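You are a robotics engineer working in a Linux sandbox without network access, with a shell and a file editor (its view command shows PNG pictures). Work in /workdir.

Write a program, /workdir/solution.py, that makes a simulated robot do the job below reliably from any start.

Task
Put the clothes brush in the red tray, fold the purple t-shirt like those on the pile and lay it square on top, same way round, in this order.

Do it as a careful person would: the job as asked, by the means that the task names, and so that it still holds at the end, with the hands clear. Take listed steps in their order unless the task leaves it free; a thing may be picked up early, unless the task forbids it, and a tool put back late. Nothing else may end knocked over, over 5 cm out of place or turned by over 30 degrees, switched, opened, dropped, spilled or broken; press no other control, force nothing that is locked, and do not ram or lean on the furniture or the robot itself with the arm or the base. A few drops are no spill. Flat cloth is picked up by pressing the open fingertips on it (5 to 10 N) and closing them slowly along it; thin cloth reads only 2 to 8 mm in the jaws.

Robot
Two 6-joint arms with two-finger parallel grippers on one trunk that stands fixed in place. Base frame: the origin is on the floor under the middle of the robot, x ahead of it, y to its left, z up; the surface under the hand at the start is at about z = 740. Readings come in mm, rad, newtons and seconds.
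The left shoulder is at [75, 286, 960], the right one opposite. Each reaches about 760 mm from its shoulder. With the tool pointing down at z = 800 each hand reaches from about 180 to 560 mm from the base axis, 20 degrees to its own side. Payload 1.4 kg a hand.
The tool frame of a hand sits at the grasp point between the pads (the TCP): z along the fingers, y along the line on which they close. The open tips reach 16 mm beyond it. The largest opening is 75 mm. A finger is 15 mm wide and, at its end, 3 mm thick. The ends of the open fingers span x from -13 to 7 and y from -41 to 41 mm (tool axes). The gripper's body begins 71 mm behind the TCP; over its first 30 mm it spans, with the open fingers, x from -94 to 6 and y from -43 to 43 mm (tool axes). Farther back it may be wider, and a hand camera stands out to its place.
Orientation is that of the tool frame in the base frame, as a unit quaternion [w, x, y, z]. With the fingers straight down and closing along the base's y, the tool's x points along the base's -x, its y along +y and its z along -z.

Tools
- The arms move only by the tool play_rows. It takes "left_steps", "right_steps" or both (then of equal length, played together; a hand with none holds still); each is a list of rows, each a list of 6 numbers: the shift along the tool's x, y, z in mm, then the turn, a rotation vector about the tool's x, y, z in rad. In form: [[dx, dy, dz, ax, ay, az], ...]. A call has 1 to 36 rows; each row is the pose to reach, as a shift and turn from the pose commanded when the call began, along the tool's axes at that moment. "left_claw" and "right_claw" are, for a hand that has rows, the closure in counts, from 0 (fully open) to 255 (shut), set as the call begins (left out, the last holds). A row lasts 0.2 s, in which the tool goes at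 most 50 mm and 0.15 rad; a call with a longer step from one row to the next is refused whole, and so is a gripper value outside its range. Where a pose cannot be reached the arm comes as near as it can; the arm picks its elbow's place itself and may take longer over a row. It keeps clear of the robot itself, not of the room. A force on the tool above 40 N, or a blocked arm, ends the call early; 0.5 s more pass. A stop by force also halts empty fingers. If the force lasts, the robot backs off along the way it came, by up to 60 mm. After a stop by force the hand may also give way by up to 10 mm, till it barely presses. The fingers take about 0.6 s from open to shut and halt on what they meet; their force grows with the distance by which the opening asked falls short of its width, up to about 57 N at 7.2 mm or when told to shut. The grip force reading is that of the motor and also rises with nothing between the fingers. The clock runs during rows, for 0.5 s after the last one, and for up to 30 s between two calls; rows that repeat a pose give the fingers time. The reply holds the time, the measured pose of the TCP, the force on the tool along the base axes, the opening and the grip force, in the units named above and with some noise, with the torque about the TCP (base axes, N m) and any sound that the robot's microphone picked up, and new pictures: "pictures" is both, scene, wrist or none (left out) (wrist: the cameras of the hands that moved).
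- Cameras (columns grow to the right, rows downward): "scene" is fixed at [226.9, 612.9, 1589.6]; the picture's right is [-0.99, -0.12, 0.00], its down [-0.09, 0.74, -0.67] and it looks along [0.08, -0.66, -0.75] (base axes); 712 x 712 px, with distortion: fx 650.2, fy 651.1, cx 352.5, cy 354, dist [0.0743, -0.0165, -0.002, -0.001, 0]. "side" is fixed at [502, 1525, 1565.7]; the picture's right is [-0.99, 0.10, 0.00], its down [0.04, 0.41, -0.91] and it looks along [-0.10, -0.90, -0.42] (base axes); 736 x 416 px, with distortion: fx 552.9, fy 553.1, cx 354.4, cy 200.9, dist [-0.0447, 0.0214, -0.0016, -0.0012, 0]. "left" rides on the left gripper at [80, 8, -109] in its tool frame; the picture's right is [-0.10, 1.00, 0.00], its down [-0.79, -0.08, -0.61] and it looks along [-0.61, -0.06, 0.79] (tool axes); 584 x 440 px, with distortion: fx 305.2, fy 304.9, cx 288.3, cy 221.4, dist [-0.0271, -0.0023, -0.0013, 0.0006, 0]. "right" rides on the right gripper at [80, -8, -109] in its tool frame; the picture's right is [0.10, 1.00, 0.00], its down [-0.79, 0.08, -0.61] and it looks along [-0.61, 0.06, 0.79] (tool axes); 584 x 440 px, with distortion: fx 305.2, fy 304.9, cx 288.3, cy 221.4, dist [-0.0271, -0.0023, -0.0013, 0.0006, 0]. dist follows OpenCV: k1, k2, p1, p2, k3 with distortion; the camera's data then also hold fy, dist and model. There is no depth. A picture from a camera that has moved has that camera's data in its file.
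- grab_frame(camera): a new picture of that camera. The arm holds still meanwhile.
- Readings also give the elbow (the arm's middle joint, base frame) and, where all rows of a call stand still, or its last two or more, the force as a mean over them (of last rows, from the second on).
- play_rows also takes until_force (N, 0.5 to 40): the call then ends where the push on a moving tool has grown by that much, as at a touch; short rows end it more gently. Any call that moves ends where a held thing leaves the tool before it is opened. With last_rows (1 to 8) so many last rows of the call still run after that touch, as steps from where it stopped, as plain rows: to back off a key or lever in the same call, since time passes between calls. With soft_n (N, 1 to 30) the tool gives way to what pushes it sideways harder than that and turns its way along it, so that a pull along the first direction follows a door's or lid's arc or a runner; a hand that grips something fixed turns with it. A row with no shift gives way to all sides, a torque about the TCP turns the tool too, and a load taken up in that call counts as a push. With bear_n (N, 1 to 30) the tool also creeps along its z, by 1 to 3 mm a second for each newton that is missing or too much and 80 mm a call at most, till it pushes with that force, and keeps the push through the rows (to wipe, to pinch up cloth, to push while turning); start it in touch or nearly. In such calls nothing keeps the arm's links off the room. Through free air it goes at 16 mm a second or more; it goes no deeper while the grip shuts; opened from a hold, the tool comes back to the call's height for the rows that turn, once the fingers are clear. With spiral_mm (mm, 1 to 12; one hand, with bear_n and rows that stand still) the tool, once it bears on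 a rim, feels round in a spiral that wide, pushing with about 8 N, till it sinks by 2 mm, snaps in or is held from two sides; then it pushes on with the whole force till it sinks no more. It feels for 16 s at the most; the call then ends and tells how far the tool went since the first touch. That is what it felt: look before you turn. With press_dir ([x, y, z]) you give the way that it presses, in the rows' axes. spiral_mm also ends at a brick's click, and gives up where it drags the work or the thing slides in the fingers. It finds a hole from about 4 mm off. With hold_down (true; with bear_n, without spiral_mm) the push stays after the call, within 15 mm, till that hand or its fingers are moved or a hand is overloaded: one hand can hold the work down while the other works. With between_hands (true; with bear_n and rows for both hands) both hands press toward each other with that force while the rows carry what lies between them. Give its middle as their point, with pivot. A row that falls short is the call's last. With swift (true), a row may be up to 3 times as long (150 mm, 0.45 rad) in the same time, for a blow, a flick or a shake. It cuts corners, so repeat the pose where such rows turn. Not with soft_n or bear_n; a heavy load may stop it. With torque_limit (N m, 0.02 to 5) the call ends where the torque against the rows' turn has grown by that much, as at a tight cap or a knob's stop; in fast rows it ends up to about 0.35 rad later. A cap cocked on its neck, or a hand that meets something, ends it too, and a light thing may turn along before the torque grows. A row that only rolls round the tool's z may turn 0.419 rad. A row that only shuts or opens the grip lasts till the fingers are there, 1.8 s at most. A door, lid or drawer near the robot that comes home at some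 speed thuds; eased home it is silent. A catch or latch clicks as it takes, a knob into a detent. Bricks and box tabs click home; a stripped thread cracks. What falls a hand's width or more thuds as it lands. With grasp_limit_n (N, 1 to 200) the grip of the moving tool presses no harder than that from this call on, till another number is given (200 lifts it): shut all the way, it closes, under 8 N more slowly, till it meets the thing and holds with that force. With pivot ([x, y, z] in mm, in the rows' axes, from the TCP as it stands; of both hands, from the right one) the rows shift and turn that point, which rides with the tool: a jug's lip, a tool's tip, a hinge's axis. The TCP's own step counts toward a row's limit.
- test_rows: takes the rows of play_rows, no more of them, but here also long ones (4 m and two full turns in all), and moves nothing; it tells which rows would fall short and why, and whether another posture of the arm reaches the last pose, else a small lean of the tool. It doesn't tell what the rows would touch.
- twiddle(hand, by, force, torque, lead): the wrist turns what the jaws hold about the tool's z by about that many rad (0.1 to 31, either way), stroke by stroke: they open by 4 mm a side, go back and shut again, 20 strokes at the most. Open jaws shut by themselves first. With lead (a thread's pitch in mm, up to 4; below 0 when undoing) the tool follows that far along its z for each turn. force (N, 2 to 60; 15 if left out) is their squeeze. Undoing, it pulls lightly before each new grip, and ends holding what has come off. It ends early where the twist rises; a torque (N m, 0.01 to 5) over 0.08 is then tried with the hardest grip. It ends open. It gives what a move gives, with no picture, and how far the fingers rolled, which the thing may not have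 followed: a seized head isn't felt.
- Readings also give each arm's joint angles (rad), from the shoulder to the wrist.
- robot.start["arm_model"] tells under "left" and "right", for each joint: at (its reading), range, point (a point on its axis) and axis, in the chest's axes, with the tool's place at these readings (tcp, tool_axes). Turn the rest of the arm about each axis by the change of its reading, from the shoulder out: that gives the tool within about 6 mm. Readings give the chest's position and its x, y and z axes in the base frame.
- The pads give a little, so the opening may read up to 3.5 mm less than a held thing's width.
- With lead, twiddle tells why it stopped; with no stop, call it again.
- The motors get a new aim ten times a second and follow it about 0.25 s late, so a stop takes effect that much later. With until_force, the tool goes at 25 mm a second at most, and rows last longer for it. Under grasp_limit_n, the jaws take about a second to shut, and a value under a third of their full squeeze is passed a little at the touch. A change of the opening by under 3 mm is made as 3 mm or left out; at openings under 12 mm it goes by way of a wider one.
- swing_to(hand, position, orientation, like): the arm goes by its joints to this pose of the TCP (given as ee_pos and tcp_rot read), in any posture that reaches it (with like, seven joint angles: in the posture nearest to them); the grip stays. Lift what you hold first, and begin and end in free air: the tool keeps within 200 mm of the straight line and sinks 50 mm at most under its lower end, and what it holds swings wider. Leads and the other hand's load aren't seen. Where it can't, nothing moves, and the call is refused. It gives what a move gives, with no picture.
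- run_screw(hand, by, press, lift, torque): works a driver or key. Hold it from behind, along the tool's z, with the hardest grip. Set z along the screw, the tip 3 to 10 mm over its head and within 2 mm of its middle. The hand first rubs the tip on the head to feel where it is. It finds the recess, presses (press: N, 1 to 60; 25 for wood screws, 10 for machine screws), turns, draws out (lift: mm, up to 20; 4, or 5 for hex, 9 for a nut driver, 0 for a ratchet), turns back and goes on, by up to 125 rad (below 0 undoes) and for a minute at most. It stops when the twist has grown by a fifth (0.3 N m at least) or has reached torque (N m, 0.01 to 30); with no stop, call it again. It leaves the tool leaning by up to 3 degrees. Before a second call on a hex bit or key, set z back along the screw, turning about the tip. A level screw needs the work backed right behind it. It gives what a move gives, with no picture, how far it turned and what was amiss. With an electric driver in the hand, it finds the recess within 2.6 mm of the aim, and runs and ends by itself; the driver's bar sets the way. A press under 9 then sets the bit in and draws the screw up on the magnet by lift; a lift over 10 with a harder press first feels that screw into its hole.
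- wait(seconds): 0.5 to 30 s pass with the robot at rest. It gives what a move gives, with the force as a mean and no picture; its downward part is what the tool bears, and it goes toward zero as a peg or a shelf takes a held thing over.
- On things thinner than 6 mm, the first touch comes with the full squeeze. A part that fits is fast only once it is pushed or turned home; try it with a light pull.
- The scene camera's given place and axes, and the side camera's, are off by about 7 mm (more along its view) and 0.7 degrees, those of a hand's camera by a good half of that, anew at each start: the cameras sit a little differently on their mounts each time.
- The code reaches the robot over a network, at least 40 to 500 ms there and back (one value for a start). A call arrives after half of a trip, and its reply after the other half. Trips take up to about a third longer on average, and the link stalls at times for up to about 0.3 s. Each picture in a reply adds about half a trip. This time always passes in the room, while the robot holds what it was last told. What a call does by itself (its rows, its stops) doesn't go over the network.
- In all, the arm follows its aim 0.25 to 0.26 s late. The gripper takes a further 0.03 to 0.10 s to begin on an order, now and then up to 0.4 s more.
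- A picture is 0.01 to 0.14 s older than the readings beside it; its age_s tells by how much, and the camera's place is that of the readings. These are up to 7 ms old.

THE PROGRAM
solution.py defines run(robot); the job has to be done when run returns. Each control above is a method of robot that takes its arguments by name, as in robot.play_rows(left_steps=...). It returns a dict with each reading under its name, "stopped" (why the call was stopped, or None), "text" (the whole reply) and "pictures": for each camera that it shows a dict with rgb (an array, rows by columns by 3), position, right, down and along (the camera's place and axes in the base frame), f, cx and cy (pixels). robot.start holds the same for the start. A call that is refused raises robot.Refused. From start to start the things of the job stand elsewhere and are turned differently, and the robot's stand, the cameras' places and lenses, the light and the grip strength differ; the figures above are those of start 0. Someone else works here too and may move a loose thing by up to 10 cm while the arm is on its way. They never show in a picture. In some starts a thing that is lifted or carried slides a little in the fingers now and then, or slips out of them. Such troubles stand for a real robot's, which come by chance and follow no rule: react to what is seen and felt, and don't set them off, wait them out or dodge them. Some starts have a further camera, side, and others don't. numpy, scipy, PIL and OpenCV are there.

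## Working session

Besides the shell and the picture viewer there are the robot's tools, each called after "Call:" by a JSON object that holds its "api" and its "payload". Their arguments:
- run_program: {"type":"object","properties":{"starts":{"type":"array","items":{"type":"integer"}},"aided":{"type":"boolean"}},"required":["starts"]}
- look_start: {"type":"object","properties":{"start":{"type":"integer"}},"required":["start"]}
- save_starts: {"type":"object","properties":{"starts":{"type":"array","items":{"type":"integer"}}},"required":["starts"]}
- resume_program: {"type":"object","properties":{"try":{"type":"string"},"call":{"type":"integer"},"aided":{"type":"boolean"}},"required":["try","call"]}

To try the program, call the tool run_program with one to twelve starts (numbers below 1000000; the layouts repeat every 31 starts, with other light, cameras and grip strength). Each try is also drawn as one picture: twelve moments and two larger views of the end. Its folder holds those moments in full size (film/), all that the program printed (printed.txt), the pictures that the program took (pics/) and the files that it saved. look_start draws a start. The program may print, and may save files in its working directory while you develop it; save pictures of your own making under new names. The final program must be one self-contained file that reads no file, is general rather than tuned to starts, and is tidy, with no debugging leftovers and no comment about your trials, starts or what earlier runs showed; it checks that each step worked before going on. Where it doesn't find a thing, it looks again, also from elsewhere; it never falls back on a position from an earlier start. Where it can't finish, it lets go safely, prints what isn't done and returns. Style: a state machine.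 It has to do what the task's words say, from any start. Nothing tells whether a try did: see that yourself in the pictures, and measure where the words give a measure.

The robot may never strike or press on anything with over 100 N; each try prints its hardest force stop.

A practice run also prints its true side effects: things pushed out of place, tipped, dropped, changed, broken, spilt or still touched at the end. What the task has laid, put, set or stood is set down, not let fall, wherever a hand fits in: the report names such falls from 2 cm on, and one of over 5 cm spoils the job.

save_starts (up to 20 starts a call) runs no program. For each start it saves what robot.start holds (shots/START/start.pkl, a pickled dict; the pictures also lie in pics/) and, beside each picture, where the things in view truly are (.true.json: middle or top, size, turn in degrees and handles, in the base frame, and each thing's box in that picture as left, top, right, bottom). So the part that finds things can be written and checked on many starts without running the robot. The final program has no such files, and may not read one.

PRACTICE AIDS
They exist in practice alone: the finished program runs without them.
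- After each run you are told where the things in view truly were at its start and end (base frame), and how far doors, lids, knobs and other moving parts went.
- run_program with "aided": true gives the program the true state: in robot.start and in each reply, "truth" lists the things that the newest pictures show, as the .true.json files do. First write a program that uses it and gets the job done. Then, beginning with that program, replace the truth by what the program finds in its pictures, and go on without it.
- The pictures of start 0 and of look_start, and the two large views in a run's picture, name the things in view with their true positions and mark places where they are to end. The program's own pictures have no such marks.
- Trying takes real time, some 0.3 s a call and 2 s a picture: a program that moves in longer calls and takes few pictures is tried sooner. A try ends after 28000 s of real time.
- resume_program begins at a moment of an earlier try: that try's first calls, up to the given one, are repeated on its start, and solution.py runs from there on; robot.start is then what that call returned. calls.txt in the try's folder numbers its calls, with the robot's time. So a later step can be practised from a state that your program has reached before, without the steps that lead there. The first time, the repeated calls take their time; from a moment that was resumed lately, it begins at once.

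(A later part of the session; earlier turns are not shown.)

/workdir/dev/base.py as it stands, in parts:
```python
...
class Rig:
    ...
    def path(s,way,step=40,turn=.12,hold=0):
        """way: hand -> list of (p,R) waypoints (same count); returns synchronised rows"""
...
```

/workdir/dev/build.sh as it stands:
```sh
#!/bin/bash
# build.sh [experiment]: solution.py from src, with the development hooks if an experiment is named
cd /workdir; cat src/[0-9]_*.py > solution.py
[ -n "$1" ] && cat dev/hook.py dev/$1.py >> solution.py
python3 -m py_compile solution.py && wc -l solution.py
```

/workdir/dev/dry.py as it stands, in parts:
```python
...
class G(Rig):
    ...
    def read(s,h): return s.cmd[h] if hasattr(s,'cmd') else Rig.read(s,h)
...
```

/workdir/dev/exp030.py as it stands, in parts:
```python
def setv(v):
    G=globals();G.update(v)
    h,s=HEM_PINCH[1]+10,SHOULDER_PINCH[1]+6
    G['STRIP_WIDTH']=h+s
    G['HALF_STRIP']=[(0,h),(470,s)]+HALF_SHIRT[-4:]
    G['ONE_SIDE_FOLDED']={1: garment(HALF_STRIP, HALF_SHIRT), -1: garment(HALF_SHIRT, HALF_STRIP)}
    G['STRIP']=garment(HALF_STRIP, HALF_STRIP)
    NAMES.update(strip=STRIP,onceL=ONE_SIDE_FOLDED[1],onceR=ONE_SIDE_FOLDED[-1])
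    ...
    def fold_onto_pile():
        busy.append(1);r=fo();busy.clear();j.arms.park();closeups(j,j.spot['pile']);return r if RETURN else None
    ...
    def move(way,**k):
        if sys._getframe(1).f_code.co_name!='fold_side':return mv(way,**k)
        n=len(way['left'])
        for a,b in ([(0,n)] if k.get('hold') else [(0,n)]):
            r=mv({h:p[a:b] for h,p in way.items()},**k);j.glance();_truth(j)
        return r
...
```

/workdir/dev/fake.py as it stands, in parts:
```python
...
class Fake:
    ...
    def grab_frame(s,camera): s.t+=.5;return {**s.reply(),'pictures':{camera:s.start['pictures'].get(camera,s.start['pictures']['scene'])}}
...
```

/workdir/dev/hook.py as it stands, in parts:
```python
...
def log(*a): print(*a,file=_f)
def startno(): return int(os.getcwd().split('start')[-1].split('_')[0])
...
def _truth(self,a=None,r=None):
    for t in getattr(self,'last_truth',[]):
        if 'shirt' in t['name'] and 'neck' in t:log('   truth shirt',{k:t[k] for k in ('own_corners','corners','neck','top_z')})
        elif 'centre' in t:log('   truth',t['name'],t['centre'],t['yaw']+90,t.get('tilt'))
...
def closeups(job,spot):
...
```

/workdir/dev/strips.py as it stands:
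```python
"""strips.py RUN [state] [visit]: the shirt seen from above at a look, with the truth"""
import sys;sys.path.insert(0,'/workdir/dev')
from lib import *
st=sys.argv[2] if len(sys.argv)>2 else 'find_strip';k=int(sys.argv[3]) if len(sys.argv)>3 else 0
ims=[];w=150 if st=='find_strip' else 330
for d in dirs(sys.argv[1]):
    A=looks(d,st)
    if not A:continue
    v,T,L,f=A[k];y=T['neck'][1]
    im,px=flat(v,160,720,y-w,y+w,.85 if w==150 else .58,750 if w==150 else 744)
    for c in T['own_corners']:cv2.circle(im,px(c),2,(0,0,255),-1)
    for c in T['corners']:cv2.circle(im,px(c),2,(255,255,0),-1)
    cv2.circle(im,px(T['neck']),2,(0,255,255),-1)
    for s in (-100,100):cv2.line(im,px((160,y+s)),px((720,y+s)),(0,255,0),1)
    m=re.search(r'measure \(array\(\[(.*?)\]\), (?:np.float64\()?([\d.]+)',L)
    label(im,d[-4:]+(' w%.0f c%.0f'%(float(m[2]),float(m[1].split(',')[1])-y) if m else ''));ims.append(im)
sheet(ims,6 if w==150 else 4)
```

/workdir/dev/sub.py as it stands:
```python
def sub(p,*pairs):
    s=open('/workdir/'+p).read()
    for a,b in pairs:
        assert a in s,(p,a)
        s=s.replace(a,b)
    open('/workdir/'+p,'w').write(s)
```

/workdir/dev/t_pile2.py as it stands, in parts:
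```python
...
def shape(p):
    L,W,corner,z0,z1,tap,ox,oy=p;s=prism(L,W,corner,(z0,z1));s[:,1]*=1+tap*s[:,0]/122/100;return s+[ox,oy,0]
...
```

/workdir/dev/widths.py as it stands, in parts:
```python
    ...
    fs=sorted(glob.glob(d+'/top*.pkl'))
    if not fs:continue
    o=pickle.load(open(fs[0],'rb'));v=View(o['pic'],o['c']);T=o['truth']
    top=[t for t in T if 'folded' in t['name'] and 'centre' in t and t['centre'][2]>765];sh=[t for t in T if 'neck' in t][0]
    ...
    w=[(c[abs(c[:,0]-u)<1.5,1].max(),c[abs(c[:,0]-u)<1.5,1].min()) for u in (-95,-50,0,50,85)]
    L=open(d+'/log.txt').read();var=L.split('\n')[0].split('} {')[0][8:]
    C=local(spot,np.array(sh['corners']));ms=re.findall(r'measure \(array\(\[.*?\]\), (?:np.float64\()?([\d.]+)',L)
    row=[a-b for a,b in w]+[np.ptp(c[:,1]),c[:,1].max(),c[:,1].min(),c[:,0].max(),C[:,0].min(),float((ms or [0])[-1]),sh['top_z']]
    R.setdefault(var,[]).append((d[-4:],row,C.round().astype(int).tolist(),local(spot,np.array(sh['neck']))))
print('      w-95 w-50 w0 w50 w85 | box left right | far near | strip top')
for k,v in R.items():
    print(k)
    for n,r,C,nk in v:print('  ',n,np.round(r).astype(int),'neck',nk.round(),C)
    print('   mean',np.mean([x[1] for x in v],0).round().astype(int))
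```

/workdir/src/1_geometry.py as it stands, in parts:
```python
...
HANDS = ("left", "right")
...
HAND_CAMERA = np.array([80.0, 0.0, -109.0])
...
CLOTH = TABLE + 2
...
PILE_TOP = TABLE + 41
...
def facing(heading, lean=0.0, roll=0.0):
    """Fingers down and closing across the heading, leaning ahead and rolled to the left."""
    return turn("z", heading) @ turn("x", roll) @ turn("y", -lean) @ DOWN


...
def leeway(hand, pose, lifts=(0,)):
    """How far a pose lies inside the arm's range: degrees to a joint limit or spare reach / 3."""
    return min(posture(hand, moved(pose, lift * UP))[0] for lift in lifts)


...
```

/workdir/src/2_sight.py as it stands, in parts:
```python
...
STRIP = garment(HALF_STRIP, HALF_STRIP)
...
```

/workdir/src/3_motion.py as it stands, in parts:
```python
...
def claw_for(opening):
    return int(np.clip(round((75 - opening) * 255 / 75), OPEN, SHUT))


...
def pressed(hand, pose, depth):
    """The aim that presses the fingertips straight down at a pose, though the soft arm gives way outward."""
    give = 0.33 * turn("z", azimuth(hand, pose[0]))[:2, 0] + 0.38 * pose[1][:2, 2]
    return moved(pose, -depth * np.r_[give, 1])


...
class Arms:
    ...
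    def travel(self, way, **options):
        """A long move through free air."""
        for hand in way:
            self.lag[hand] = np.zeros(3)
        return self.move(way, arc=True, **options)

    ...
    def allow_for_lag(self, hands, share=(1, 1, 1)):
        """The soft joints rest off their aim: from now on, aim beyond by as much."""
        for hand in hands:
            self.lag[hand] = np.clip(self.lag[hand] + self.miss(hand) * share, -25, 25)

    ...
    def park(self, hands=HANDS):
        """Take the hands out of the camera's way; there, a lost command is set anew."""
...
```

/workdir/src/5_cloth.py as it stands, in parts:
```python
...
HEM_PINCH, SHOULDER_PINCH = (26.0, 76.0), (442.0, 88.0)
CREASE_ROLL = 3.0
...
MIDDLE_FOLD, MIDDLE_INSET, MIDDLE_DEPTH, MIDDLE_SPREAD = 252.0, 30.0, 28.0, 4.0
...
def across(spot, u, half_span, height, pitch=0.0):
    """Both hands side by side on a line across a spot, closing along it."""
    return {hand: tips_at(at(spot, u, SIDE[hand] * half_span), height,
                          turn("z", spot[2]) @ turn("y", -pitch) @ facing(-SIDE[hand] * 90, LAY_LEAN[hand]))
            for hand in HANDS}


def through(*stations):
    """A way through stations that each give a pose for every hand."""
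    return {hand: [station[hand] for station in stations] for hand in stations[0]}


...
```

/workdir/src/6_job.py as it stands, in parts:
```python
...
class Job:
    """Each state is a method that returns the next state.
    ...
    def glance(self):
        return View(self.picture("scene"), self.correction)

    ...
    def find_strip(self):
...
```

View /workdir/view/a.png

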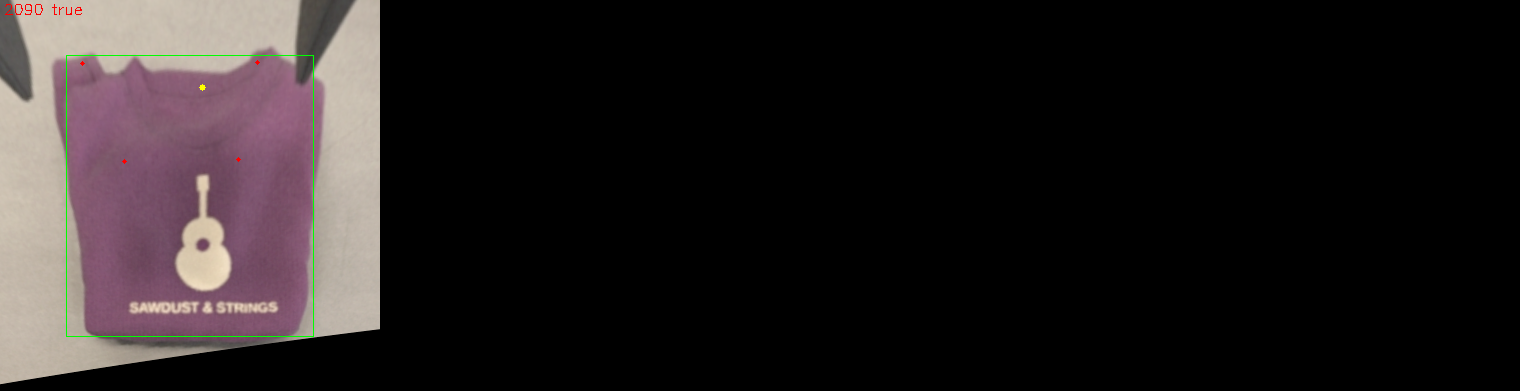

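```bash
cd /workdir; grep -E "STATE (find_strip|fold_onto)" runs/030_start2093/log.txt runs/030_start2086/log.txt; grep -B1 -A1 -E "grab_frame" runs/030_start2093/calls.txt | sed -n 28,50p | tr '\n' ';'; echo;  grep -B1 -A1 -E "grab_frame" runs/030_start2086/calls.txt | sed -n 28,50p | tr '\n' ';'
```

```text
runs/030_start2093/log.txt:STATE find_strip 92.3 cpu 2.4
runs/030_start2093/log.txt:STATE find_strip 110.2 cpu 2.8
runs/030_start2093/log.txt:STATE fold_onto_pile 112.5 cpu 3.0
runs/030_start2086/log.txt:STATE find_strip 109.2 cpu 2.3
runs/030_start2086/log.txt:STATE find_strip 128.2 cpu 2.6
runs/030_start2086/log.txt:STATE fold_onto_pile 130.5 cpu 2.8
32 54.3 s play_rows;33 54.5 s grab_frame;34 56.1 s play_rows;--;40 71.9 s play_rows;41 72.1 s grab_frame;42 77.7 s play_rows;43 77.9 s grab_frame;44 79.6 s play_rows;--;50 95.6 s play_rows;51 95.8 s grab_frame;52 98.5 s play_rows;53 98.7 s grab_frame;54 100.9 s play_rows;--;60 112.5 s play_rows;61 112.7 s grab_frame;62 119.0 s play_rows;63 119.2 s grab_frame;64 121.1 s play_rows;--;68 130.5 s play_rows;
32 60.3 s grab_frame;33 66.3 s play_rows;34 66.7 s grab_frame;35 68.6 s play_rows;--;41 86.2 s play_rows;42 86.6 s grab_frame;43 92.4 s play_rows;44 92.8 s grab_frame;45 94.8 s play_rows;--;51 112.8 s play_rows;52 113.3 s grab_frame;53 116.2 s play_rows;54 116.5 s grab_frame;55 119.2 s play_rows;--;61 130.5 s play_rows;62 131.1 s grab_frame;63 137.8 s play_rows;64 138.2 s grab_frame;65 140.5 s play_rows;--;
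```

```bash
cd /workdir; cat > dev/resumed.py <<'E'
def resumed(robot,run):
    """a Job with the calibration of an earlier try"""
    robot.start['pictures']=robot.grab_frame(camera='scene')['pictures']
    j=Job(robot);A=j.arms
    L=open('/workdir/runs/%s_start%d/log.txt'%(run,startno())).read();l=[x for x in L.split('\n') if x.startswith('calib [')][0]
    v=[np.array(x.replace(',',' ').split(),float) for x in re.findall(r'\[(.*?)\]',l)]
    j.correction=np.r_[v[0],np.radians(v[1])];A.offset=dict(left=v[2],right=v[3]);A.wrist_error=dict(left=np.radians(v[4]),right=np.radians(v[5]))
    log(l);A.astray=set(HANDS);A.park()
    return j,L
E
cat dev/resumed.py > dev/exp033.py; sed -n '/^def setv/,/^def run/p' dev/exp030.py | head -n -1 >> dev/exp033.py; cat >> dev/exp033.py <<'E'
def run(robot):
    setv(dict(HEM_PINCH=(26.,88.),SHOULDER_PINCH=(442.,89.),CREASE_ROLL=0,MIDDLE_SPREAD=4 if startno()==2093 else 10));log('variant',{},{})
    j,L=resumed(robot,'030');A=j.arms;j.shape['shirt']=STRIP;j.spot['shirt']=np.array([184,20,0.]);j.home=np.zeros(3)
    j.find_strip();s=j.spot['shirt'];w=j.strip_width/2-14
    A.travel(through(across(s,60,150,CLOTH+140)),claw=claw_for(50))
    for u in (50,80,150,180,250,280):
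        up=across(s,u,w,CLOTH+40);mid=across(s,u,w,CLOTH+8);down={h:pressed(h,p,14) for h,p in across(s,u,w,CLOTH+2).items()}
        if min(leeway(h,p) for h,p in up.items())<2:continue
        A.move(through(up),step=30);A.move(through(mid,down),step=15,hold=2);A.move(through(mid,up),step=20)
    A.move(through(across(s,250,150,CLOTH+140)))
    j.find_strip();j.fold_onto_pile();A.park();closeups(j,j.spot['pile'])
E
dev/build.sh exp033; python3 -c "
import sys;sys.path.insert(0,'dev')
from lib import *
s=np.array([184,20,0.])
for u in (30,50,80,150,250,280,330,380):print(u,[(round(leeway(h,p)),(p[0]+p[1]@HAND_CAMERA).round()) for h,p in across(s,u,80,CLOTH+10).items()])"
```

```text
1390 solution.py
30 [(19, array([214., 238., 810.])), (38, array([ 214., -178.,  844.]))]
50 [(23, array([234., 238., 810.])), (41, array([ 234., -178.,  844.]))]
80 [(29, array([264., 238., 810.])), (46, array([ 264., -178.,  844.]))]
150 [(46, array([334., 238., 810.])), (60, array([ 334., -178.,  844.]))]
250 [(51, array([434., 238., 810.])), (38, array([ 434., -178.,  844.]))]
280 [(42, array([464., 238., 810.])), (29, array([ 464., -178.,  844.]))]
330 [(26, array([514., 238., 810.])), (14, array([ 514., -178.,  844.]))]
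380 [(9, array([564., 238., 810.])), (-2, array([ 564., -178.,  844.]))]
```

Call:
{"api": "resume_program", "payload": {"try": "030_start2093", "call": 60, "aided": true}}

```text
start 2093: the program ran to its end; ended at 198 s after 44 calls; force stops 0; side effects: tee pile was pushed out of place; picture: runs/033_start2093/film.png
truly, at the start (base frame, mm): clothes brush middle [710.0, -322.0, 757.0], turned -150.0 degrees; red tray top [315.0, 345.0, 744.0], turned -90.0 degrees; purple t-shirt middle [444.0, 10.0, 742.0], its own corners (two of the hem, then the upper outer ends) [[184.0, 192.0, 742.0], [184.0, -172.0, 743.0], [571.0, -265.0, 743.0], [571.0, 284.0, 743.0]], the middle of its top edge [668.0, 10.0, 742.0], 100% lying open; folded purple t-shirt middle [336.0, -396.0, 771.0], turned -85.0 degrees; folded purple t-shirt middle [336.0, -390.0, 750.0], turned -88.0 degrees; red tray middle [315.0, 345.0, 754.0], turned -90.0 degrees
truly, at the end (base frame, mm): clothes brush middle [710.0, -322.0, 757.0], turned -150.0 degrees; red tray top [315.0, 345.0, 744.0], turned -90.0 degrees; purple t-shirt middle [322.0, -207.0, 794.0], its own corners (two of the hem, then the upper outer ends) [[430.0, -83.0, 791.0], [445.0, -222.0, 791.0], [387.0, -185.0, 796.0], [375.0, -203.0, 786.0]], the middle of its top edge [435.0, -203.0, 790.0], 29% lying open; red tray middle [315.0, 345.0, 754.0], turned -90.0 degrees
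```

Call:
{"api": "resume_program", "payload": {"try": "030_start2086", "call": 61, "aided": true}}

```text
start 2086: the program ran to its end; ended at 230 s after 44 calls; force stops 0; side effects: tee pile was pushed out of place; picture: runs/034_start2086/film.png
truly, at the start (base frame, mm): clothes brush middle [736.0, -230.0, 757.0], turned 73.0 degrees; red tray top [315.0, 445.0, 744.0], turned -90.0 degrees; purple t-shirt middle [444.0, 110.0, 742.0], its own corners (two of the hem, then the upper outer ends) [[184.0, 292.0, 742.0], [184.0, -72.0, 743.0], [571.0, -165.0, 743.0], [571.0, 384.0, 743.0]], the middle of its top edge [668.0, 110.0, 742.0], 100% lying open; folded purple t-shirt middle [341.0, -323.0, 771.0], turned -80.0 degrees; folded purple t-shirt middle [340.0, -313.0, 750.0], turned -82.0 degrees; red tray middle [315.0, 445.0, 754.0], turned -90.0 degrees
truly, at the end (base frame, mm): clothes brush middle [736.0, -230.0, 757.0], turned 73.0 degrees; red tray top [315.0, 445.0, 744.0], turned -90.0 degrees; purple t-shirt middle [331.0, -223.0, 793.0], its own corners (two of the hem, then the upper outer ends) [[448.0, -126.0, 786.0], [460.0, -222.0, 788.0], [390.0, -174.0, 788.0], [375.0, -285.0, 800.0]], the middle of its top edge [443.0, -215.0, 792.0], 27% lying open; red tray middle [315.0, 445.0, 754.0], turned -90.0 degrees
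```

```bash
cd /workdir; for d in runs/03[34]_*; do grep -E "truth shirt|measure" $d/log.txt | sed -E "s/.*'top_z'/top_z/" | cut -c1-110; done; python3 dev/widths.py 033 034 | cut -c1-150; python3 dev/strips.py 03[34] find_strip 0; cp view/a.png view/c.png;  python3 dev/strips.py 03[34] find_strip 1; cp view/a.png view/b.png; python3 dev/tops.py 03[34] >/dev/null; python3 -c "
import cv2,numpy as np
R=lambda f,w:cv2.imread('/workdir/view/'+f)[:,:w]
a=R('a.png',760);a=np.vstack([a,np.zeros((476-a.shape[0],760,3),np.uint8)])
cv2.imwrite('/workdir/view/a.png',np.hstack([R('c.png',510),R('b.png',510),a]))"
```

```text
top_z: 762.0}
measure (array([187. ,  33.6,   0.4]), np.float64(194.36968064028417))
top_z: 762.0}
measure (array([186.1,  28.7,   0.9]), np.float64(199.1189977387445))
top_z: 820.0}
top_z: 770.0}
measure (array([189.9,  26.2,  -1.2]), np.float64(171.97828391540665))
top_z: 765.0}
measure (array([190.1,  27.6,  -1.1]), np.float64(177.8870290238845))
top_z: 820.0}
      w-95 w-50 w0 w50 w85 | box left right | far near | strip top
{
   2093 [ 203  214  232  245  233  247  120 -127  113 -122  199  820] neck [102. -12.] [[-122, -101], [105, -108], [111, 118], [-110, 93]]
   2086 [ 186  195  212  223  211  227  103 -124  113 -123  178  820] neck [100. -10.] [[-123, -83], [104, -91], [109, 112], [-113, 90]]
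   mean [ 194  204  222  234  222  237  112 -126  113 -123  189  820]Traceback (most recent call last):
  File "/workdir/dev/strips.py", line 17, in <module>
    sheet(ims,6 if w==150 else 4)
    ~~~~~^^^^^^^^^^^^^^^^^^^^^^^^
  File "/workdir/dev/lib.py", line 27, in sheet
    cv2.imwrite(out,np.vstack([np.hstack(ims[i:i+cols]) for i in range(0,len(ims),cols)]))
                    ~~~~~~~~~^^^^^^^^^^^^^^^^^^^^^^^^^^^^^^^^^^^^^^^^^^^^^^^^^^^^^^^^^^^^
    return _nx.concatenate(arrs, 0, dtype=dtype, casting=casting)
           ~~~~~~~~~~~~~~~^^^^^^^^^^^^^^^^^^^^^^^^^^^^^^^^^^^^^^^
ValueError: need at least one array to concatenate
Traceback (most recent call last):
  File "/workdir/dev/strips.py", line 17, in <module>
    sheet(ims,6 if w==150 else 4)
    ~~~~~^^^^^^^^^^^^^^^^^^^^^^^^
  File "/workdir/dev/lib.py", line 27, in sheet
    cv2.imwrite(out,np.vstack([np.hstack(ims[i:i+cols]) for i in range(0,len(ims),cols)]))
                    ~~~~~~~~~^^^^^^^^^^^^^^^^^^^^^^^^^^^^^^^^^^^^^^^^^^^^^^^^^^^^^^^^^^^^
ValueError: need at least one array to concatenate
Traceback (most recent call last):
  File "<string>", line 5, in <module>
    cv2.imwrite('/workdir/view/a.png',np.hstack([R('c.png',510),R('b.png',510),a]))
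                                      ~~~~~~~~~^^^^^^^^^^^^^^^^^^^^^^^^^^^^^^^^^^^
ValueError: all the input array dimensions except for the concatenation axis must match exactly, but along dimension 0, the array at index 0 has size 391 and the array at index 2 has size 476
```

View /workdir/view/a.png

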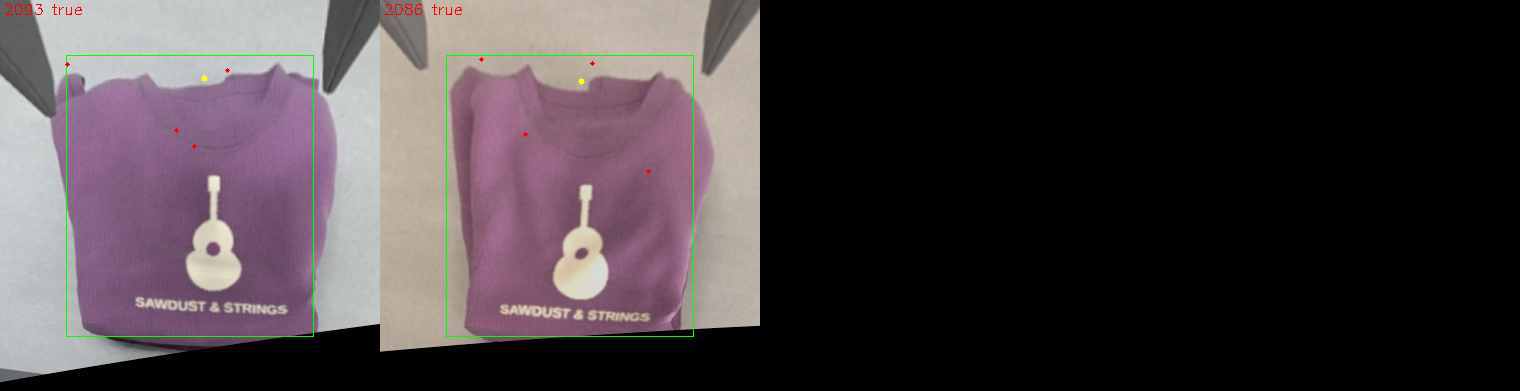

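```bash
cd /workdir; cat dev/creases.py; python3 dev/creases.py 030
```

```text
"""creases.py RUN...: the strip's flanks from the true neck (first, second side), and the final corners"""
import sys;sys.path.insert(0,'/workdir/dev')
from lib import *
def flanks(v,T,bands=((400,450),(330,390),(230,280),(20,70))):
    strip=np.array([T['neck'][0]-484,T['neck'][1],0.]);edge=v.cloth_edges()
    ht=4+np.clip(local(strip,edge)[:,:1],0,NECK)/60
    u,w=local(strip,edge+(v.eye[:2]-edge)*ht/(v.eye[2]-CLOTH)).T
    return np.array([[np.percentile(np.r_[s*w[(u>a)&(u<b)&(s*w>40)&(s*w<135)],[]] if np.any((u>a)&(u<b)&(s*w>40)&(s*w<135)) else [np.nan],40) for s in (1,-1)] for a,b in bands])
if __name__=='__main__':
  R=[]
  for d in dirs(*sys.argv[1:]):
    A=looks(d,'find_strip')
    if not A:continue
    v,T,L,f=A[0];full=open(d+'/log.txt').read();s=1 if "['onceL']" in full else -1
    F=flanks(v,T)[:,::s]
    E=[ast.literal_eval(x) for x in re.findall(r'truth shirt (\{.*\})',full.split('STATE fold_onto_pile')[-1])]
    E=[e for e in E if e['top_z']<840]
    out=''
    if E:
        e=E[0];C=np.array(e['corners'])[:,:2];C=C[np.argsort(C[:,0])];far=C[2:][np.argsort(-C[2:,1])];near=C[:2][np.argsort(-C[:2,1])]
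        ax=np.r_[e['neck'][:2],bearing(far.mean(0)-near.mean(0))]
        out='final far %4d %4d near %4d %4d'%(*(local(ax,far)[:,1]*[1,-1])[::s],*(local(ax,near)[:,1]*[1,-1])[::s])
    print(d[-13:-10],d[-4:],'%2d'%s,'draw' if 'STATE draw' in full else '    ',' | '.join('%4.0f %4.0f'%tuple(x) for x in F),out)
030 2086 -1        86   86 |   86   85 |   82   90 |   75   96 final far  115  120 near   80   85
030 2087  1        88   85 |   84   91 |   83   89 |   88   88 final far  113  101 near   92   80
030 2088 -1 draw   86   90 |   85   92 |   81   90 |   72   94 final far   95  104 near   85   94
030 2089  1       100   92 |   97   89 |   98   83 |   96   82 final far  119  101 near  105   88
030 2090  1        97   87 |   93   85 |   94   85 |   95  101 final far  127   97 near  104   74
030 2091 -1        75  103 |   74  100 |   74  100 |   78   97 final far   90  110 near   79   98
030 2092 -1 draw   84   84 |   86   83 |   89   80 |   83   83 final far  102   86 near   96   80
030 2093  1       100  103 |  100  103 |   96   99 |   87   95 final far  114   97 near  102   85
030 2094  1        93   93 |   90   92 |   89   92 |  103   93 final far   91  105 near   82   96
030 2095  1        90   92 |   88   92 |   87   86 |   84   79 final far   88   96 near   83   91
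030 2096 -1        95   87 |   96   89 |   96   87 |   84   80 final far   95   98 near   89   91
030 2097 -1 draw   97   84 |   96   91 |   95   92 |   83  100 final far   99  102 near   91   94
```

```bash
cd /workdir; cat dev/resumed.py > dev/exp035.py; cat >> dev/exp035.py <<'E'
def run(robot):
    log('variant',{},{});j,L=resumed(robot,'030');A=j.arms
    pile=pickle.load(open('/workdir/runs/030_start%d/top0.pkl'%startno(),'rb'))['spot']
    home={"left": [(np.array([300.0, 100, 930]), facing(-50, 15))],"right": [(np.array([320.0, -380, 930]), facing(20, 10))]}
    A.travel(home,claw=claw_for(50))
    A.move(through(across(pile,55,150,PILE_TOP+70),across(pile,55,150,PILE_TOP+2)),step=30)
    A.allow_for_lag(HANDS)
    A.move(through(across(pile,55,98,PILE_TOP+2)),step=10,hold=2);j.glance();_truth(j)
    A.move(through(across(pile,55,150,PILE_TOP+2),across(pile,55,150,PILE_TOP+100)),step=20)
    A.travel(home);A.park();closeups(j,pile)
    A.travel(home,claw=claw_for(60))
    for u in (-60,30):
        up=across(pile,u,72,PILE_TOP+60);down=across(pile,u,72,PILE_TOP+2)
        A.move(through(up),step=30);A.move(through(down),step=15,hold=2);A.move(through(up),step=20)
    A.move(through(across(pile,45,90,PILE_TOP+100)))
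    A.travel(home);A.park();closeups(j,pile)
E
dev/build.sh exp035; tail -1 runs/030_start2093/calls.txt runs/030_start2086/calls.txt 2>/dev/null || for n in 2093 2086; do tail -n 1 runs/030_start$n/calls.txt; done
python3 - <<'E'
import sys;sys.path.insert(0,'/workdir/dev')
from sub import sub
sub('dev/widths.py',("""    if not fs:continue
    o=pickle.load(open(fs[0],'rb'))""","""    if not fs:continue
    o=pickle.load(open(fs[int(os.environ.get('K',0))],'rb'))"""),
("float((ms or [0])[-1]),sh['top_z']]","float((ms or [0])[-1]),sh['top_z'],*out]"),
("    L=open(d+","""    E=np.array([(c[abs(c[:,0]-u)<1.5,1].max(),-c[abs(c[:,0]-u)<1.5,1].min()) for u in range(-100,90,4)]);G=[c[abs(c[:,1]-w_)<1.5,0].max() for w_ in range(-88,89,4)]
    out=[c[:,1].max()-np.median(E[:,0]),-c[:,1].min()-np.median(E[:,1]),c[:,0].max()-np.median(G)]
    L=open(d+"""),("| strip top'","| strip top | out l r far'"),(",'neck',nk.round(),C)",",'neck',nk.round())"))
E
python3 dev/widths.py 030
```

```text
1387 solution.py
82 159.3 s play_rows
83 178.2 s play_rows
      w-95 w-50 w0 w50 w85 | box left right | far near | strip top | out l r far
{'HEM_PINCH': (26.0, 88.0), 'SHOULDER_PINCH': (442.0, 89.0), 'CREASE_ROLL': 0, 'MIDDLE_SPREAD': 10
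   2086 [ 190  199  213  229  240  242  113 -129  115 -123  172  819   13   18   13] neck [101.   1.]
   2089 [ 201  207  217  228  224  231  117 -114  117 -115  183  820    8    7   13] neck [105.  -1.]
   2092 [ 185  189  201  211  212  213  101 -112  124 -122  168  815    5    8   18] neck [104.   3.]
   2095 [ 190  191  210  215  206  220  107 -113  135 -122  172  821   12    4   28] neck [104.  -2.]
   mean [ 192  196  210  221  220  226  110 -117  123 -120  174  819   10    9   18]
{'HEM_PINCH': (26.0, 88.0), 'SHOULDER_PINCH': (442.0, 89.0), 'CREASE_ROLL': 0, 'MIDDLE_SPREAD': 4
   2087 [ 180  191  209  230  226  233  126 -107  137 -125  173  822   20    8   18] neck [101.  -1.]
   2090 [ 191  192  209  222  227  229  116 -113  136 -122  182  818   13   10   19] neck [100.  -9.]
   2093 [ 206  208  229  239  231  242  110 -132  118 -117  194  822    8   10   14] neck [101. -15.]
   2096 [ 183  183  192  215  206  217   94 -123  120 -125  178  820   10   16    9] neck [103.  -3.]
   mean [ 190  194  210  226  222  230  112 -119  128 -122  182  820   13   11   15]
{'HEM_PINCH': (26.0, 94.0), 'SHOULDER_PINCH': (442.0, 89.0), 'CREASE_ROLL': 0, 'MIDDLE_SPREAD': 8
   2088 [ 192  199  211  220  223  228  120 -108  128 -122  172  815   18    2   11] neck [95.  8.]
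   2091 [ 184  191  204  220  218  222  103 -119  115 -120  174  821   13    6    8] neck [103. -17.]
   2094 [ 196  198  218  222  214  223  106 -117  133 -125  185  818    6    4   25] neck [97.  8.]
   2097 [ 192  197  210  223  213  227  109 -118  119 -125  185  821   10   11   11] neck [102.  -5.]
   mean [ 191  196  211  221  217  225  110 -116  124 -123  179  819   12    6   14]
```

Call:
{"api": "resume_program", "payload": {"try": "030_start2093", "call": 82, "aided": true}}

```text
start 2093: the program ran to its end; ended at 218 s after 26 calls; force stops 0; side effects: tee pile was pushed out of place; picture: runs/035_start2093/film.png
truly, at the start (base frame, mm): clothes brush middle [710.0, -322.0, 757.0], turned -150.0 degrees; red tray top [315.0, 345.0, 744.0], turned -90.0 degrees; purple t-shirt middle [444.0, 10.0, 742.0], its own corners (two of the hem, then the upper outer ends) [[184.0, 192.0, 742.0], [184.0, -172.0, 743.0], [571.0, -265.0, 743.0], [571.0, 284.0, 743.0]], the middle of its top edge [668.0, 10.0, 742.0], 100% lying open; folded purple t-shirt middle [336.0, -396.0, 771.0], turned -85.0 degrees; folded purple t-shirt middle [336.0, -390.0, 750.0], turned -88.0 degrees; red tray middle [315.0, 345.0, 754.0], turned -90.0 degrees
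truly, at the end (base frame, mm): clothes brush middle [710.0, -322.0, 757.0], turned -150.0 degrees; red tray top [315.0, 345.0, 744.0], turned -90.0 degrees; purple t-shirt middle [319.0, -212.0, 792.0], its own corners (two of the hem, then the upper outer ends) [[436.0, -115.0, 787.0], [456.0, -248.0, 792.0], [364.0, -181.0, 797.0], [371.0, -210.0, 787.0]], the middle of its top edge [433.0, -204.0, 789.0], 28% lying open; red tray middle [315.0, 345.0, 754.0], turned -90.0 degrees
```

Call:
{"api": "resume_program", "payload": {"try": "030_start2086", "call": 83, "aided": true}}

```text
start 2086: the program ran to its end; ended at 242 s after 26 calls; force stops 0; side effects: tee pile was pushed out of place; picture: runs/036_start2086/film.png
truly, at the start (base frame, mm): clothes brush middle [736.0, -230.0, 757.0], turned 73.0 degrees; red tray top [315.0, 445.0, 744.0], turned -90.0 degrees; purple t-shirt middle [444.0, 110.0, 742.0], its own corners (two of the hem, then the upper outer ends) [[184.0, 292.0, 742.0], [184.0, -72.0, 743.0], [571.0, -165.0, 743.0], [571.0, 384.0, 743.0]], the middle of its top edge [668.0, 110.0, 742.0], 100% lying open; folded purple t-shirt middle [341.0, -323.0, 771.0], turned -80.0 degrees; folded purple t-shirt middle [340.0, -313.0, 750.0], turned -82.0 degrees; red tray middle [315.0, 445.0, 754.0], turned -90.0 degrees
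truly, at the end (base frame, mm): clothes brush middle [736.0, -230.0, 757.0], turned 73.0 degrees; red tray top [315.0, 445.0, 744.0], turned -90.0 degrees; purple t-shirt middle [332.0, -223.0, 793.0], its own corners (two of the hem, then the upper outer ends) [[450.0, -117.0, 784.0], [477.0, -282.0, 782.0], [377.0, -171.0, 787.0], [363.0, -290.0, 795.0]], the middle of its top edge [442.0, -203.0, 788.0], 28% lying open; red tray middle [315.0, 445.0, 754.0], turned -90.0 degrees
```

```bash
cd /workdir; cat > dev/two.sh <<'E'
#!/bin/bash
# two.sh RUNGLOB: first and second close-ups side by side
cd /workdir; K=0 python3 dev/widths.py $1 | grep neck; K=1 python3 dev/widths.py $1 | grep neck; python3 dev/tops.py $1 0 >/dev/null; cp view/a.png view/b.png; python3 dev/tops.py $1 1 > /dev/null; python3 -c "
import cv2,numpy as np,glob
n=380*len(glob.glob('/workdir/runs/$1_start*'));R=lambda f:cv2.imread('/workdir/view/'+f)[:,:n]
cv2.imwrite('/workdir/view/a.png',(np.hstack if n<800 else np.vstack)([R('b.png'),R('a.png')]))"
E
chmod +x dev/two.sh; dev/two.sh '03[56]'; grep -A2 "^\[[34]\]" runs/035_start2093/log.txt | cut -c1-170
```

```text
   2093 [ 206  207  222  229  217  230  109 -121  122 -117    0  822    9    4   21] neck [100. -13.]
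   2086 [ 191  199  208  216  211  219  103 -116  114 -123    0  819    6    9   14] neck [101.   2.]
   2093 [ 204  211  225  234  222  235  111 -124  120 -119    0  816   10    5   17] neck [100. -12.]
   2086 [ 190  200  210  225  220  228  107 -121  111 -123    0  813    8   11   11] neck [101.   2.]
[3] move<<module><_run_code<_run_module_as_main rows=8 t=171.5 real=14 stop=None
    left tip [ 374.5 -105.   785.7] off [-1.2  0.6 -1.4] lag [-2.3 -0.1 -3.6] rot [-0.1 -0.   0.3] F [-2.0, 1.5, 0.5] w 50.4 0.0
    right tip [ 402.  -301.1  781.1] off [-0.2 -1.3 -4.3] lag [-1.5  2.  -3.1] rot [-0.4  0.1 -0.1] F [0.5, -1.4, 0.6] w 49.9 0.1
--
[4] move<<module><_run_code<_run_module_as_main rows=8 t=174.1 real=12 stop=None
    left tip [364.3 -52.1 876.5] off [-4.4  2.  -8.6] lag [-2.3 -0.1 -3.6] rot [0.4 0.3 0.2] F [0.0, -0.3, -1.6] w 50.4 0.0
    right tip [ 405.9 -347.5  876.9] off [-3.4  3.8 -6.5] lag [-1.5  2.  -3.1] rot [ 0.1  0.5 -0.1] F [-1.1, 0.5, -2.3] w 49.9 0.0
```

View /workdir/view/a.png

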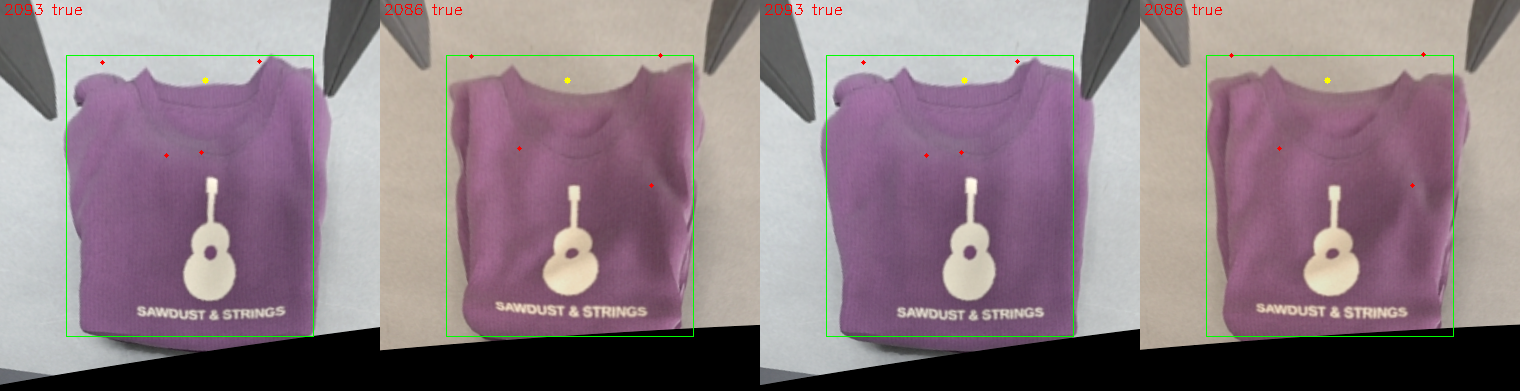

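```bash
cd /workdir; cat dev/resumed.py > dev/exp035.py; cat >> dev/exp035.py <<'E'
def run(robot):
    log('variant',{},{});j,L=resumed(robot,'030');A=j.arms
    pile=pickle.load(open('/workdir/runs/030_start%d/top0.pkl'%startno(),'rb'))['spot']
    home={"left": [(np.array([300.0, 100, 930]), facing(-50, 15))],"right": [(np.array([320.0, -380, 930]), facing(20, 10))]}
    A.travel(home,claw=claw_for(50))
    for u in (-65,25):
        up=across(pile,u,74,PILE_TOP+55);down=across(pile,u,74,PILE_TOP+2)
        A.move(through(up),step=30);A.move(through(down),step=15,hold=1);A.move(through(up),step=20)
    A.move(through(across(pile,55,150,PILE_TOP+60),across(pile,55,150,PILE_TOP+2)),step=30)
    A.allow_for_lag(HANDS)
    A.move(through(across(pile,55,90,PILE_TOP+2)),step=10,hold=1);j.glance();_truth(j)
    A.move(through(across(pile,55,150,PILE_TOP+2),across(pile,55,150,PILE_TOP+100)),step=20)
    A.travel(home);A.park();closeups(j,pile)
    A.travel(home,claw=claw_for(50))
    A.move(through(across(pile,55,150,PILE_TOP+60),across(pile,55,150,PILE_TOP+2)),step=30)
    A.allow_for_lag(HANDS)
    A.move(through(across(pile,55,80,PILE_TOP+2)),step=10,hold=1);j.glance();_truth(j)
    A.move(through(across(pile,55,150,PILE_TOP+2),across(pile,55,150,PILE_TOP+100)),step=20)
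    A.travel(home);A.park();closeups(j,pile)
E
dev/build.sh exp035
```

```text
1390 solution.py
```

Call:
{"api": "resume_program", "payload": {"try": "030_start2093", "call": 82, "aided": true}}

```text
start 2093: the program ran to its end; ended at 222 s after 29 calls; force stops 0; side effects: tee pile was pushed out of place; picture: runs/037_start2093/film.png
truly, at the start (base frame, mm): clothes brush middle [710.0, -322.0, 757.0], turned -150.0 degrees; red tray top [315.0, 345.0, 744.0], turned -90.0 degrees; purple t-shirt middle [444.0, 10.0, 742.0], its own corners (two of the hem, then the upper outer ends) [[184.0, 192.0, 742.0], [184.0, -172.0, 743.0], [571.0, -265.0, 743.0], [571.0, 284.0, 743.0]], the middle of its top edge [668.0, 10.0, 742.0], 100% lying open; folded purple t-shirt middle [336.0, -396.0, 771.0], turned -85.0 degrees; folded purple t-shirt middle [336.0, -390.0, 750.0], turned -88.0 degrees; red tray middle [315.0, 345.0, 754.0], turned -90.0 degrees
truly, at the end (base frame, mm): clothes brush middle [710.0, -322.0, 757.0], turned -150.0 degrees; red tray top [315.0, 345.0, 744.0], turned -90.0 degrees; purple t-shirt middle [318.0, -213.0, 794.0], its own corners (two of the hem, then the upper outer ends) [[438.0, -122.0, 787.0], [450.0, -231.0, 793.0], [364.0, -185.0, 798.0], [371.0, -215.0, 787.0]], the middle of its top edge [431.0, -211.0, 791.0], 27% lying open; red tray middle [315.0, 345.0, 754.0], turned -90.0 degrees
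```

Call:
{"api": "resume_program", "payload": {"try": "030_start2086", "call": 83, "aided": true}}

```text
start 2086: the program ran to its end; ended at 249 s after 29 calls; force stops 0; side effects: tee pile was pushed out of place; picture: runs/038_start2086/film.png
truly, at the start (base frame, mm): clothes brush middle [736.0, -230.0, 757.0], turned 73.0 degrees; red tray top [315.0, 445.0, 744.0], turned -90.0 degrees; purple t-shirt middle [444.0, 110.0, 742.0], its own corners (two of the hem, then the upper outer ends) [[184.0, 292.0, 742.0], [184.0, -72.0, 743.0], [571.0, -165.0, 743.0], [571.0, 384.0, 743.0]], the middle of its top edge [668.0, 110.0, 742.0], 100% lying open; folded purple t-shirt middle [341.0, -323.0, 771.0], turned -80.0 degrees; folded purple t-shirt middle [340.0, -313.0, 750.0], turned -82.0 degrees; red tray middle [315.0, 445.0, 754.0], turned -90.0 degrees
truly, at the end (base frame, mm): clothes brush middle [736.0, -230.0, 757.0], turned 73.0 degrees; red tray top [315.0, 445.0, 744.0], turned -90.0 degrees; purple t-shirt middle [332.0, -222.0, 794.0], its own corners (two of the hem, then the upper outer ends) [[457.0, -128.0, 787.0], [474.0, -266.0, 785.0], [379.0, -178.0, 788.0], [361.0, -283.0, 795.0]], the middle of its top edge [442.0, -213.0, 792.0], 25% lying open; red tray middle [315.0, 445.0, 754.0], turned -90.0 degrees
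```

```bash
cd /workdir; dev/two.sh '03[78]'
```

```text
   2093 [ 205  208  219  226  205  228  109 -119  117 -119    0  816    8    5   14] neck [ 99. -13.]
   2086 [ 188  198  205  211  206  219  106 -113  114 -121    0  818    9    7   10] neck [100.   2.]
   2093 [ 205  204  207  210  190  220  107 -113  118 -115    0  820    9    6   11] neck [ 98. -13.]
   2086 [ 188  199  204  202  186  209  100 -109  114 -119    0  820    7    2    7] neck [100.  -0.]
```

View /workdir/view/a.png

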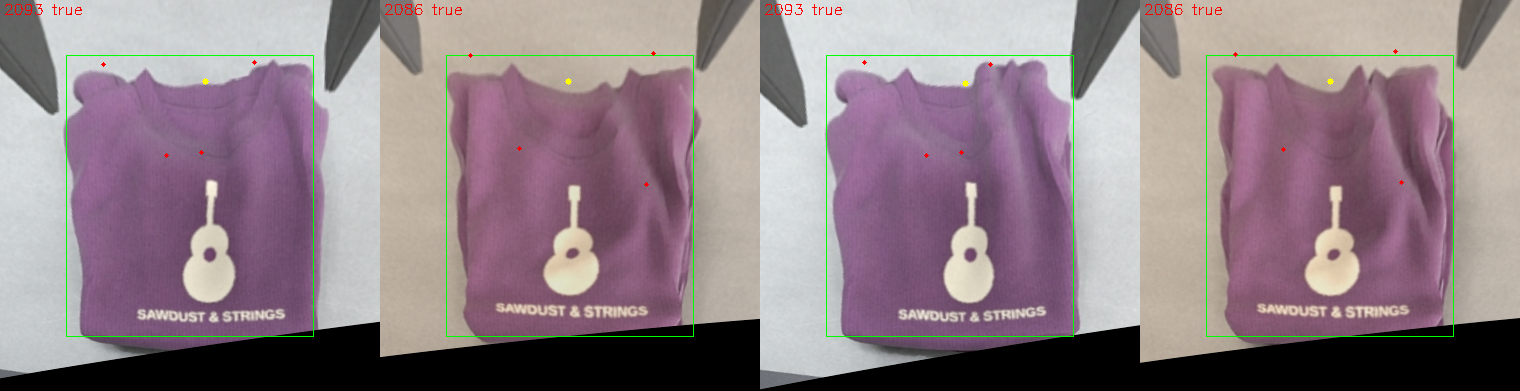

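```bash
cd /workdir; grep -h "TROUBLE" runs/0*/log.txt | sed -E 's/[0-9.]+//g' | sort | uniq -c; echo; grep -H "TROUBLE" runs/02[2-9]*/log.txt | cut -c1-160; echo; grep -h "^    >" runs/0*/log.txt | sed -E 's/-?[0-9.]+/N/g' | cut -c1-170 | sort | uniq -c | sort -rn | head -20; ls -d runs/0*/ | wc -l; for r in 022 023 024 025 026; do echo $r $(ls -d runs/${r}_* | wc -l); done
```

```text
      8 TROUBLE find_strip the pile cannot be brought in reach of both hands
      4 TROUBLE find_strip the shirt is not to be seen
      1 TROUBLE fold_onto_pile the cloth was not pinched up
     10 TROUBLE fold_onto_pile the edges of the folded shirt are not to be seen
      4 TROUBLE fold_side the move was stopped: stopped in row  (right hand): the force on the tool passed its limit at  N (the readings are from after the stop); the commanded pose is now the measured one
      6 TROUBLE pass_brush a finger came down on the brush
      1 TROUBLE pass_brush the brush has been moved
      3 TROUBLE pass_brush the move was stopped: stopped in row  (right hand): the held thing left the tool; the commanded pose is now the measured one
      9 TROUBLE return_pile the move was stopped: stopped in row  (right hand): the force on the tool passed its limit at  N (the readings are from after the stop); the commanded pose is now the measured one
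      1 TROUBLE the brush is not in the hand
     12 TROUBLE the pile is not to be seen
      5 TROUBLE turn_brush the brush is out of reach

runs/022_start2029/log.txt:TROUBLE return_pile the move was stopped: stopped in row 1 (right hand): the force on the tool passed its limit at 40 N (the readings
runs/022_start2030/log.txt:TROUBLE pass_brush the move was stopped: stopped in row 5 (right hand): the held thing left the tool; the commanded pose is now the m
runs/025_start2041/log.txt:TROUBLE return_pile the move was stopped: stopped in row 12 (right hand): the force on the tool passed its limit at 40 N (the reading
runs/025_start2041/log.txt:TROUBLE return_pile the move was stopped: stopped in row 7 (right hand): the force on the tool passed its limit at 40 N (the readings
runs/025_start2041/log.txt:TROUBLE return_pile the move was stopped: stopped in row 10 (right hand): the force on the tool passed its limit at 40 N (the reading
runs/025_start2044/log.txt:TROUBLE return_pile the move was stopped: stopped in row 13 (right hand): the force on the tool passed its limit at 40 N (the reading
runs/025_start2044/log.txt:TROUBLE return_pile the move was stopped: stopped in row 10 (right hand): the force on the tool passed its limit at 40 N (the reading
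runs/025_start2045/log.txt:TROUBLE pass_brush the brush has been moved
runs/025_start2045/log.txt:TROUBLE return_pile the move was stopped: stopped in row 20 (right hand): the force on the tool passed its limit at 40 N (the reading
runs/025_start2045/log.txt:TROUBLE return_pile the move was stopped: stopped in row 10 (right hand): the force on the tool passed its limit at 40 N (the reading
runs/027_start2063/log.txt:TROUBLE fold_side the move was stopped: stopped in row 22 (right hand): the force on the tool passed its limit at 40 N (the readings 
runs/027_start2063/log.txt:TROUBLE fold_side the move was stopped: stopped in row 22 (right hand): the force on the tool passed its limit at 40 N (the readings 
runs/027_start2063/log.txt:TROUBLE fold_side the move was stopped: stopped in row 22 (right hand): the force on the tool passed its limit at 40 N (the readings 
runs/027_start2063/log.txt:TROUBLE fold_side the move was stopped: stopped in row 22 (right hand): the force on the tool passed its limit at 40 N (the readings 

     73     > left hand out of reach, approached as far as the arm can: row N (row N: the arm would meet the robot's body; short by N mm and N rad)
     44     > right hand out of reach, approached as far as the arm can: row N (row N: the arm would meet the robot's body; short by N mm and N rad)
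     43     > stops so far: N, the hardest at N N
     23     > right hand out of reach, approached as far as the arm can: row N (row N: joint N at its end (N is at the shoulder); short by N mm and N rad)
     14     > stopped in row N (right hand): the force on the tool passed its limit at N N (the readings are from after the stop); the commanded pose is now the measured one
     13     > left hand out of reach, approached as far as the arm can: row N (row N: joint N at its end (N is at the shoulder); short by N mm and N rad)
     11     > left hand out of reach, approached as far as the arm can: row N (row N: the arm is stretched; short by N mm and N rad)
     10     > right hand out of reach, approached as far as the arm can: row N (row N: the arm can't take that pose from this posture; short by N mm and N rad)
      7     > right hand out of reach, approached as far as the arm can: row N (row N: the arm would meet the other arm; short by N mm and N rad)
      7     > left hand out of reach, approached as far as the arm can: row N (row N: the arm would meet the other arm; short by N mm and N rad)
      5     > right hand out of reach, approached as far as the arm can: row N (row N: the arm is stretched; short by N mm and N rad)
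      4     > stopped in row N (right hand): the held thing left the tool; the commanded pose is now the measured one
      2     > stopped in row N (left hand): the force on the tool passed its limit at N N (the readings are from after the stop); the commanded pose is now the measured one
      1     > the right forearm leant on something, up to N N
      1     > the left forearm leant on something, up to N N
203
022 12
023 6
024 5
025 12
026 2
```

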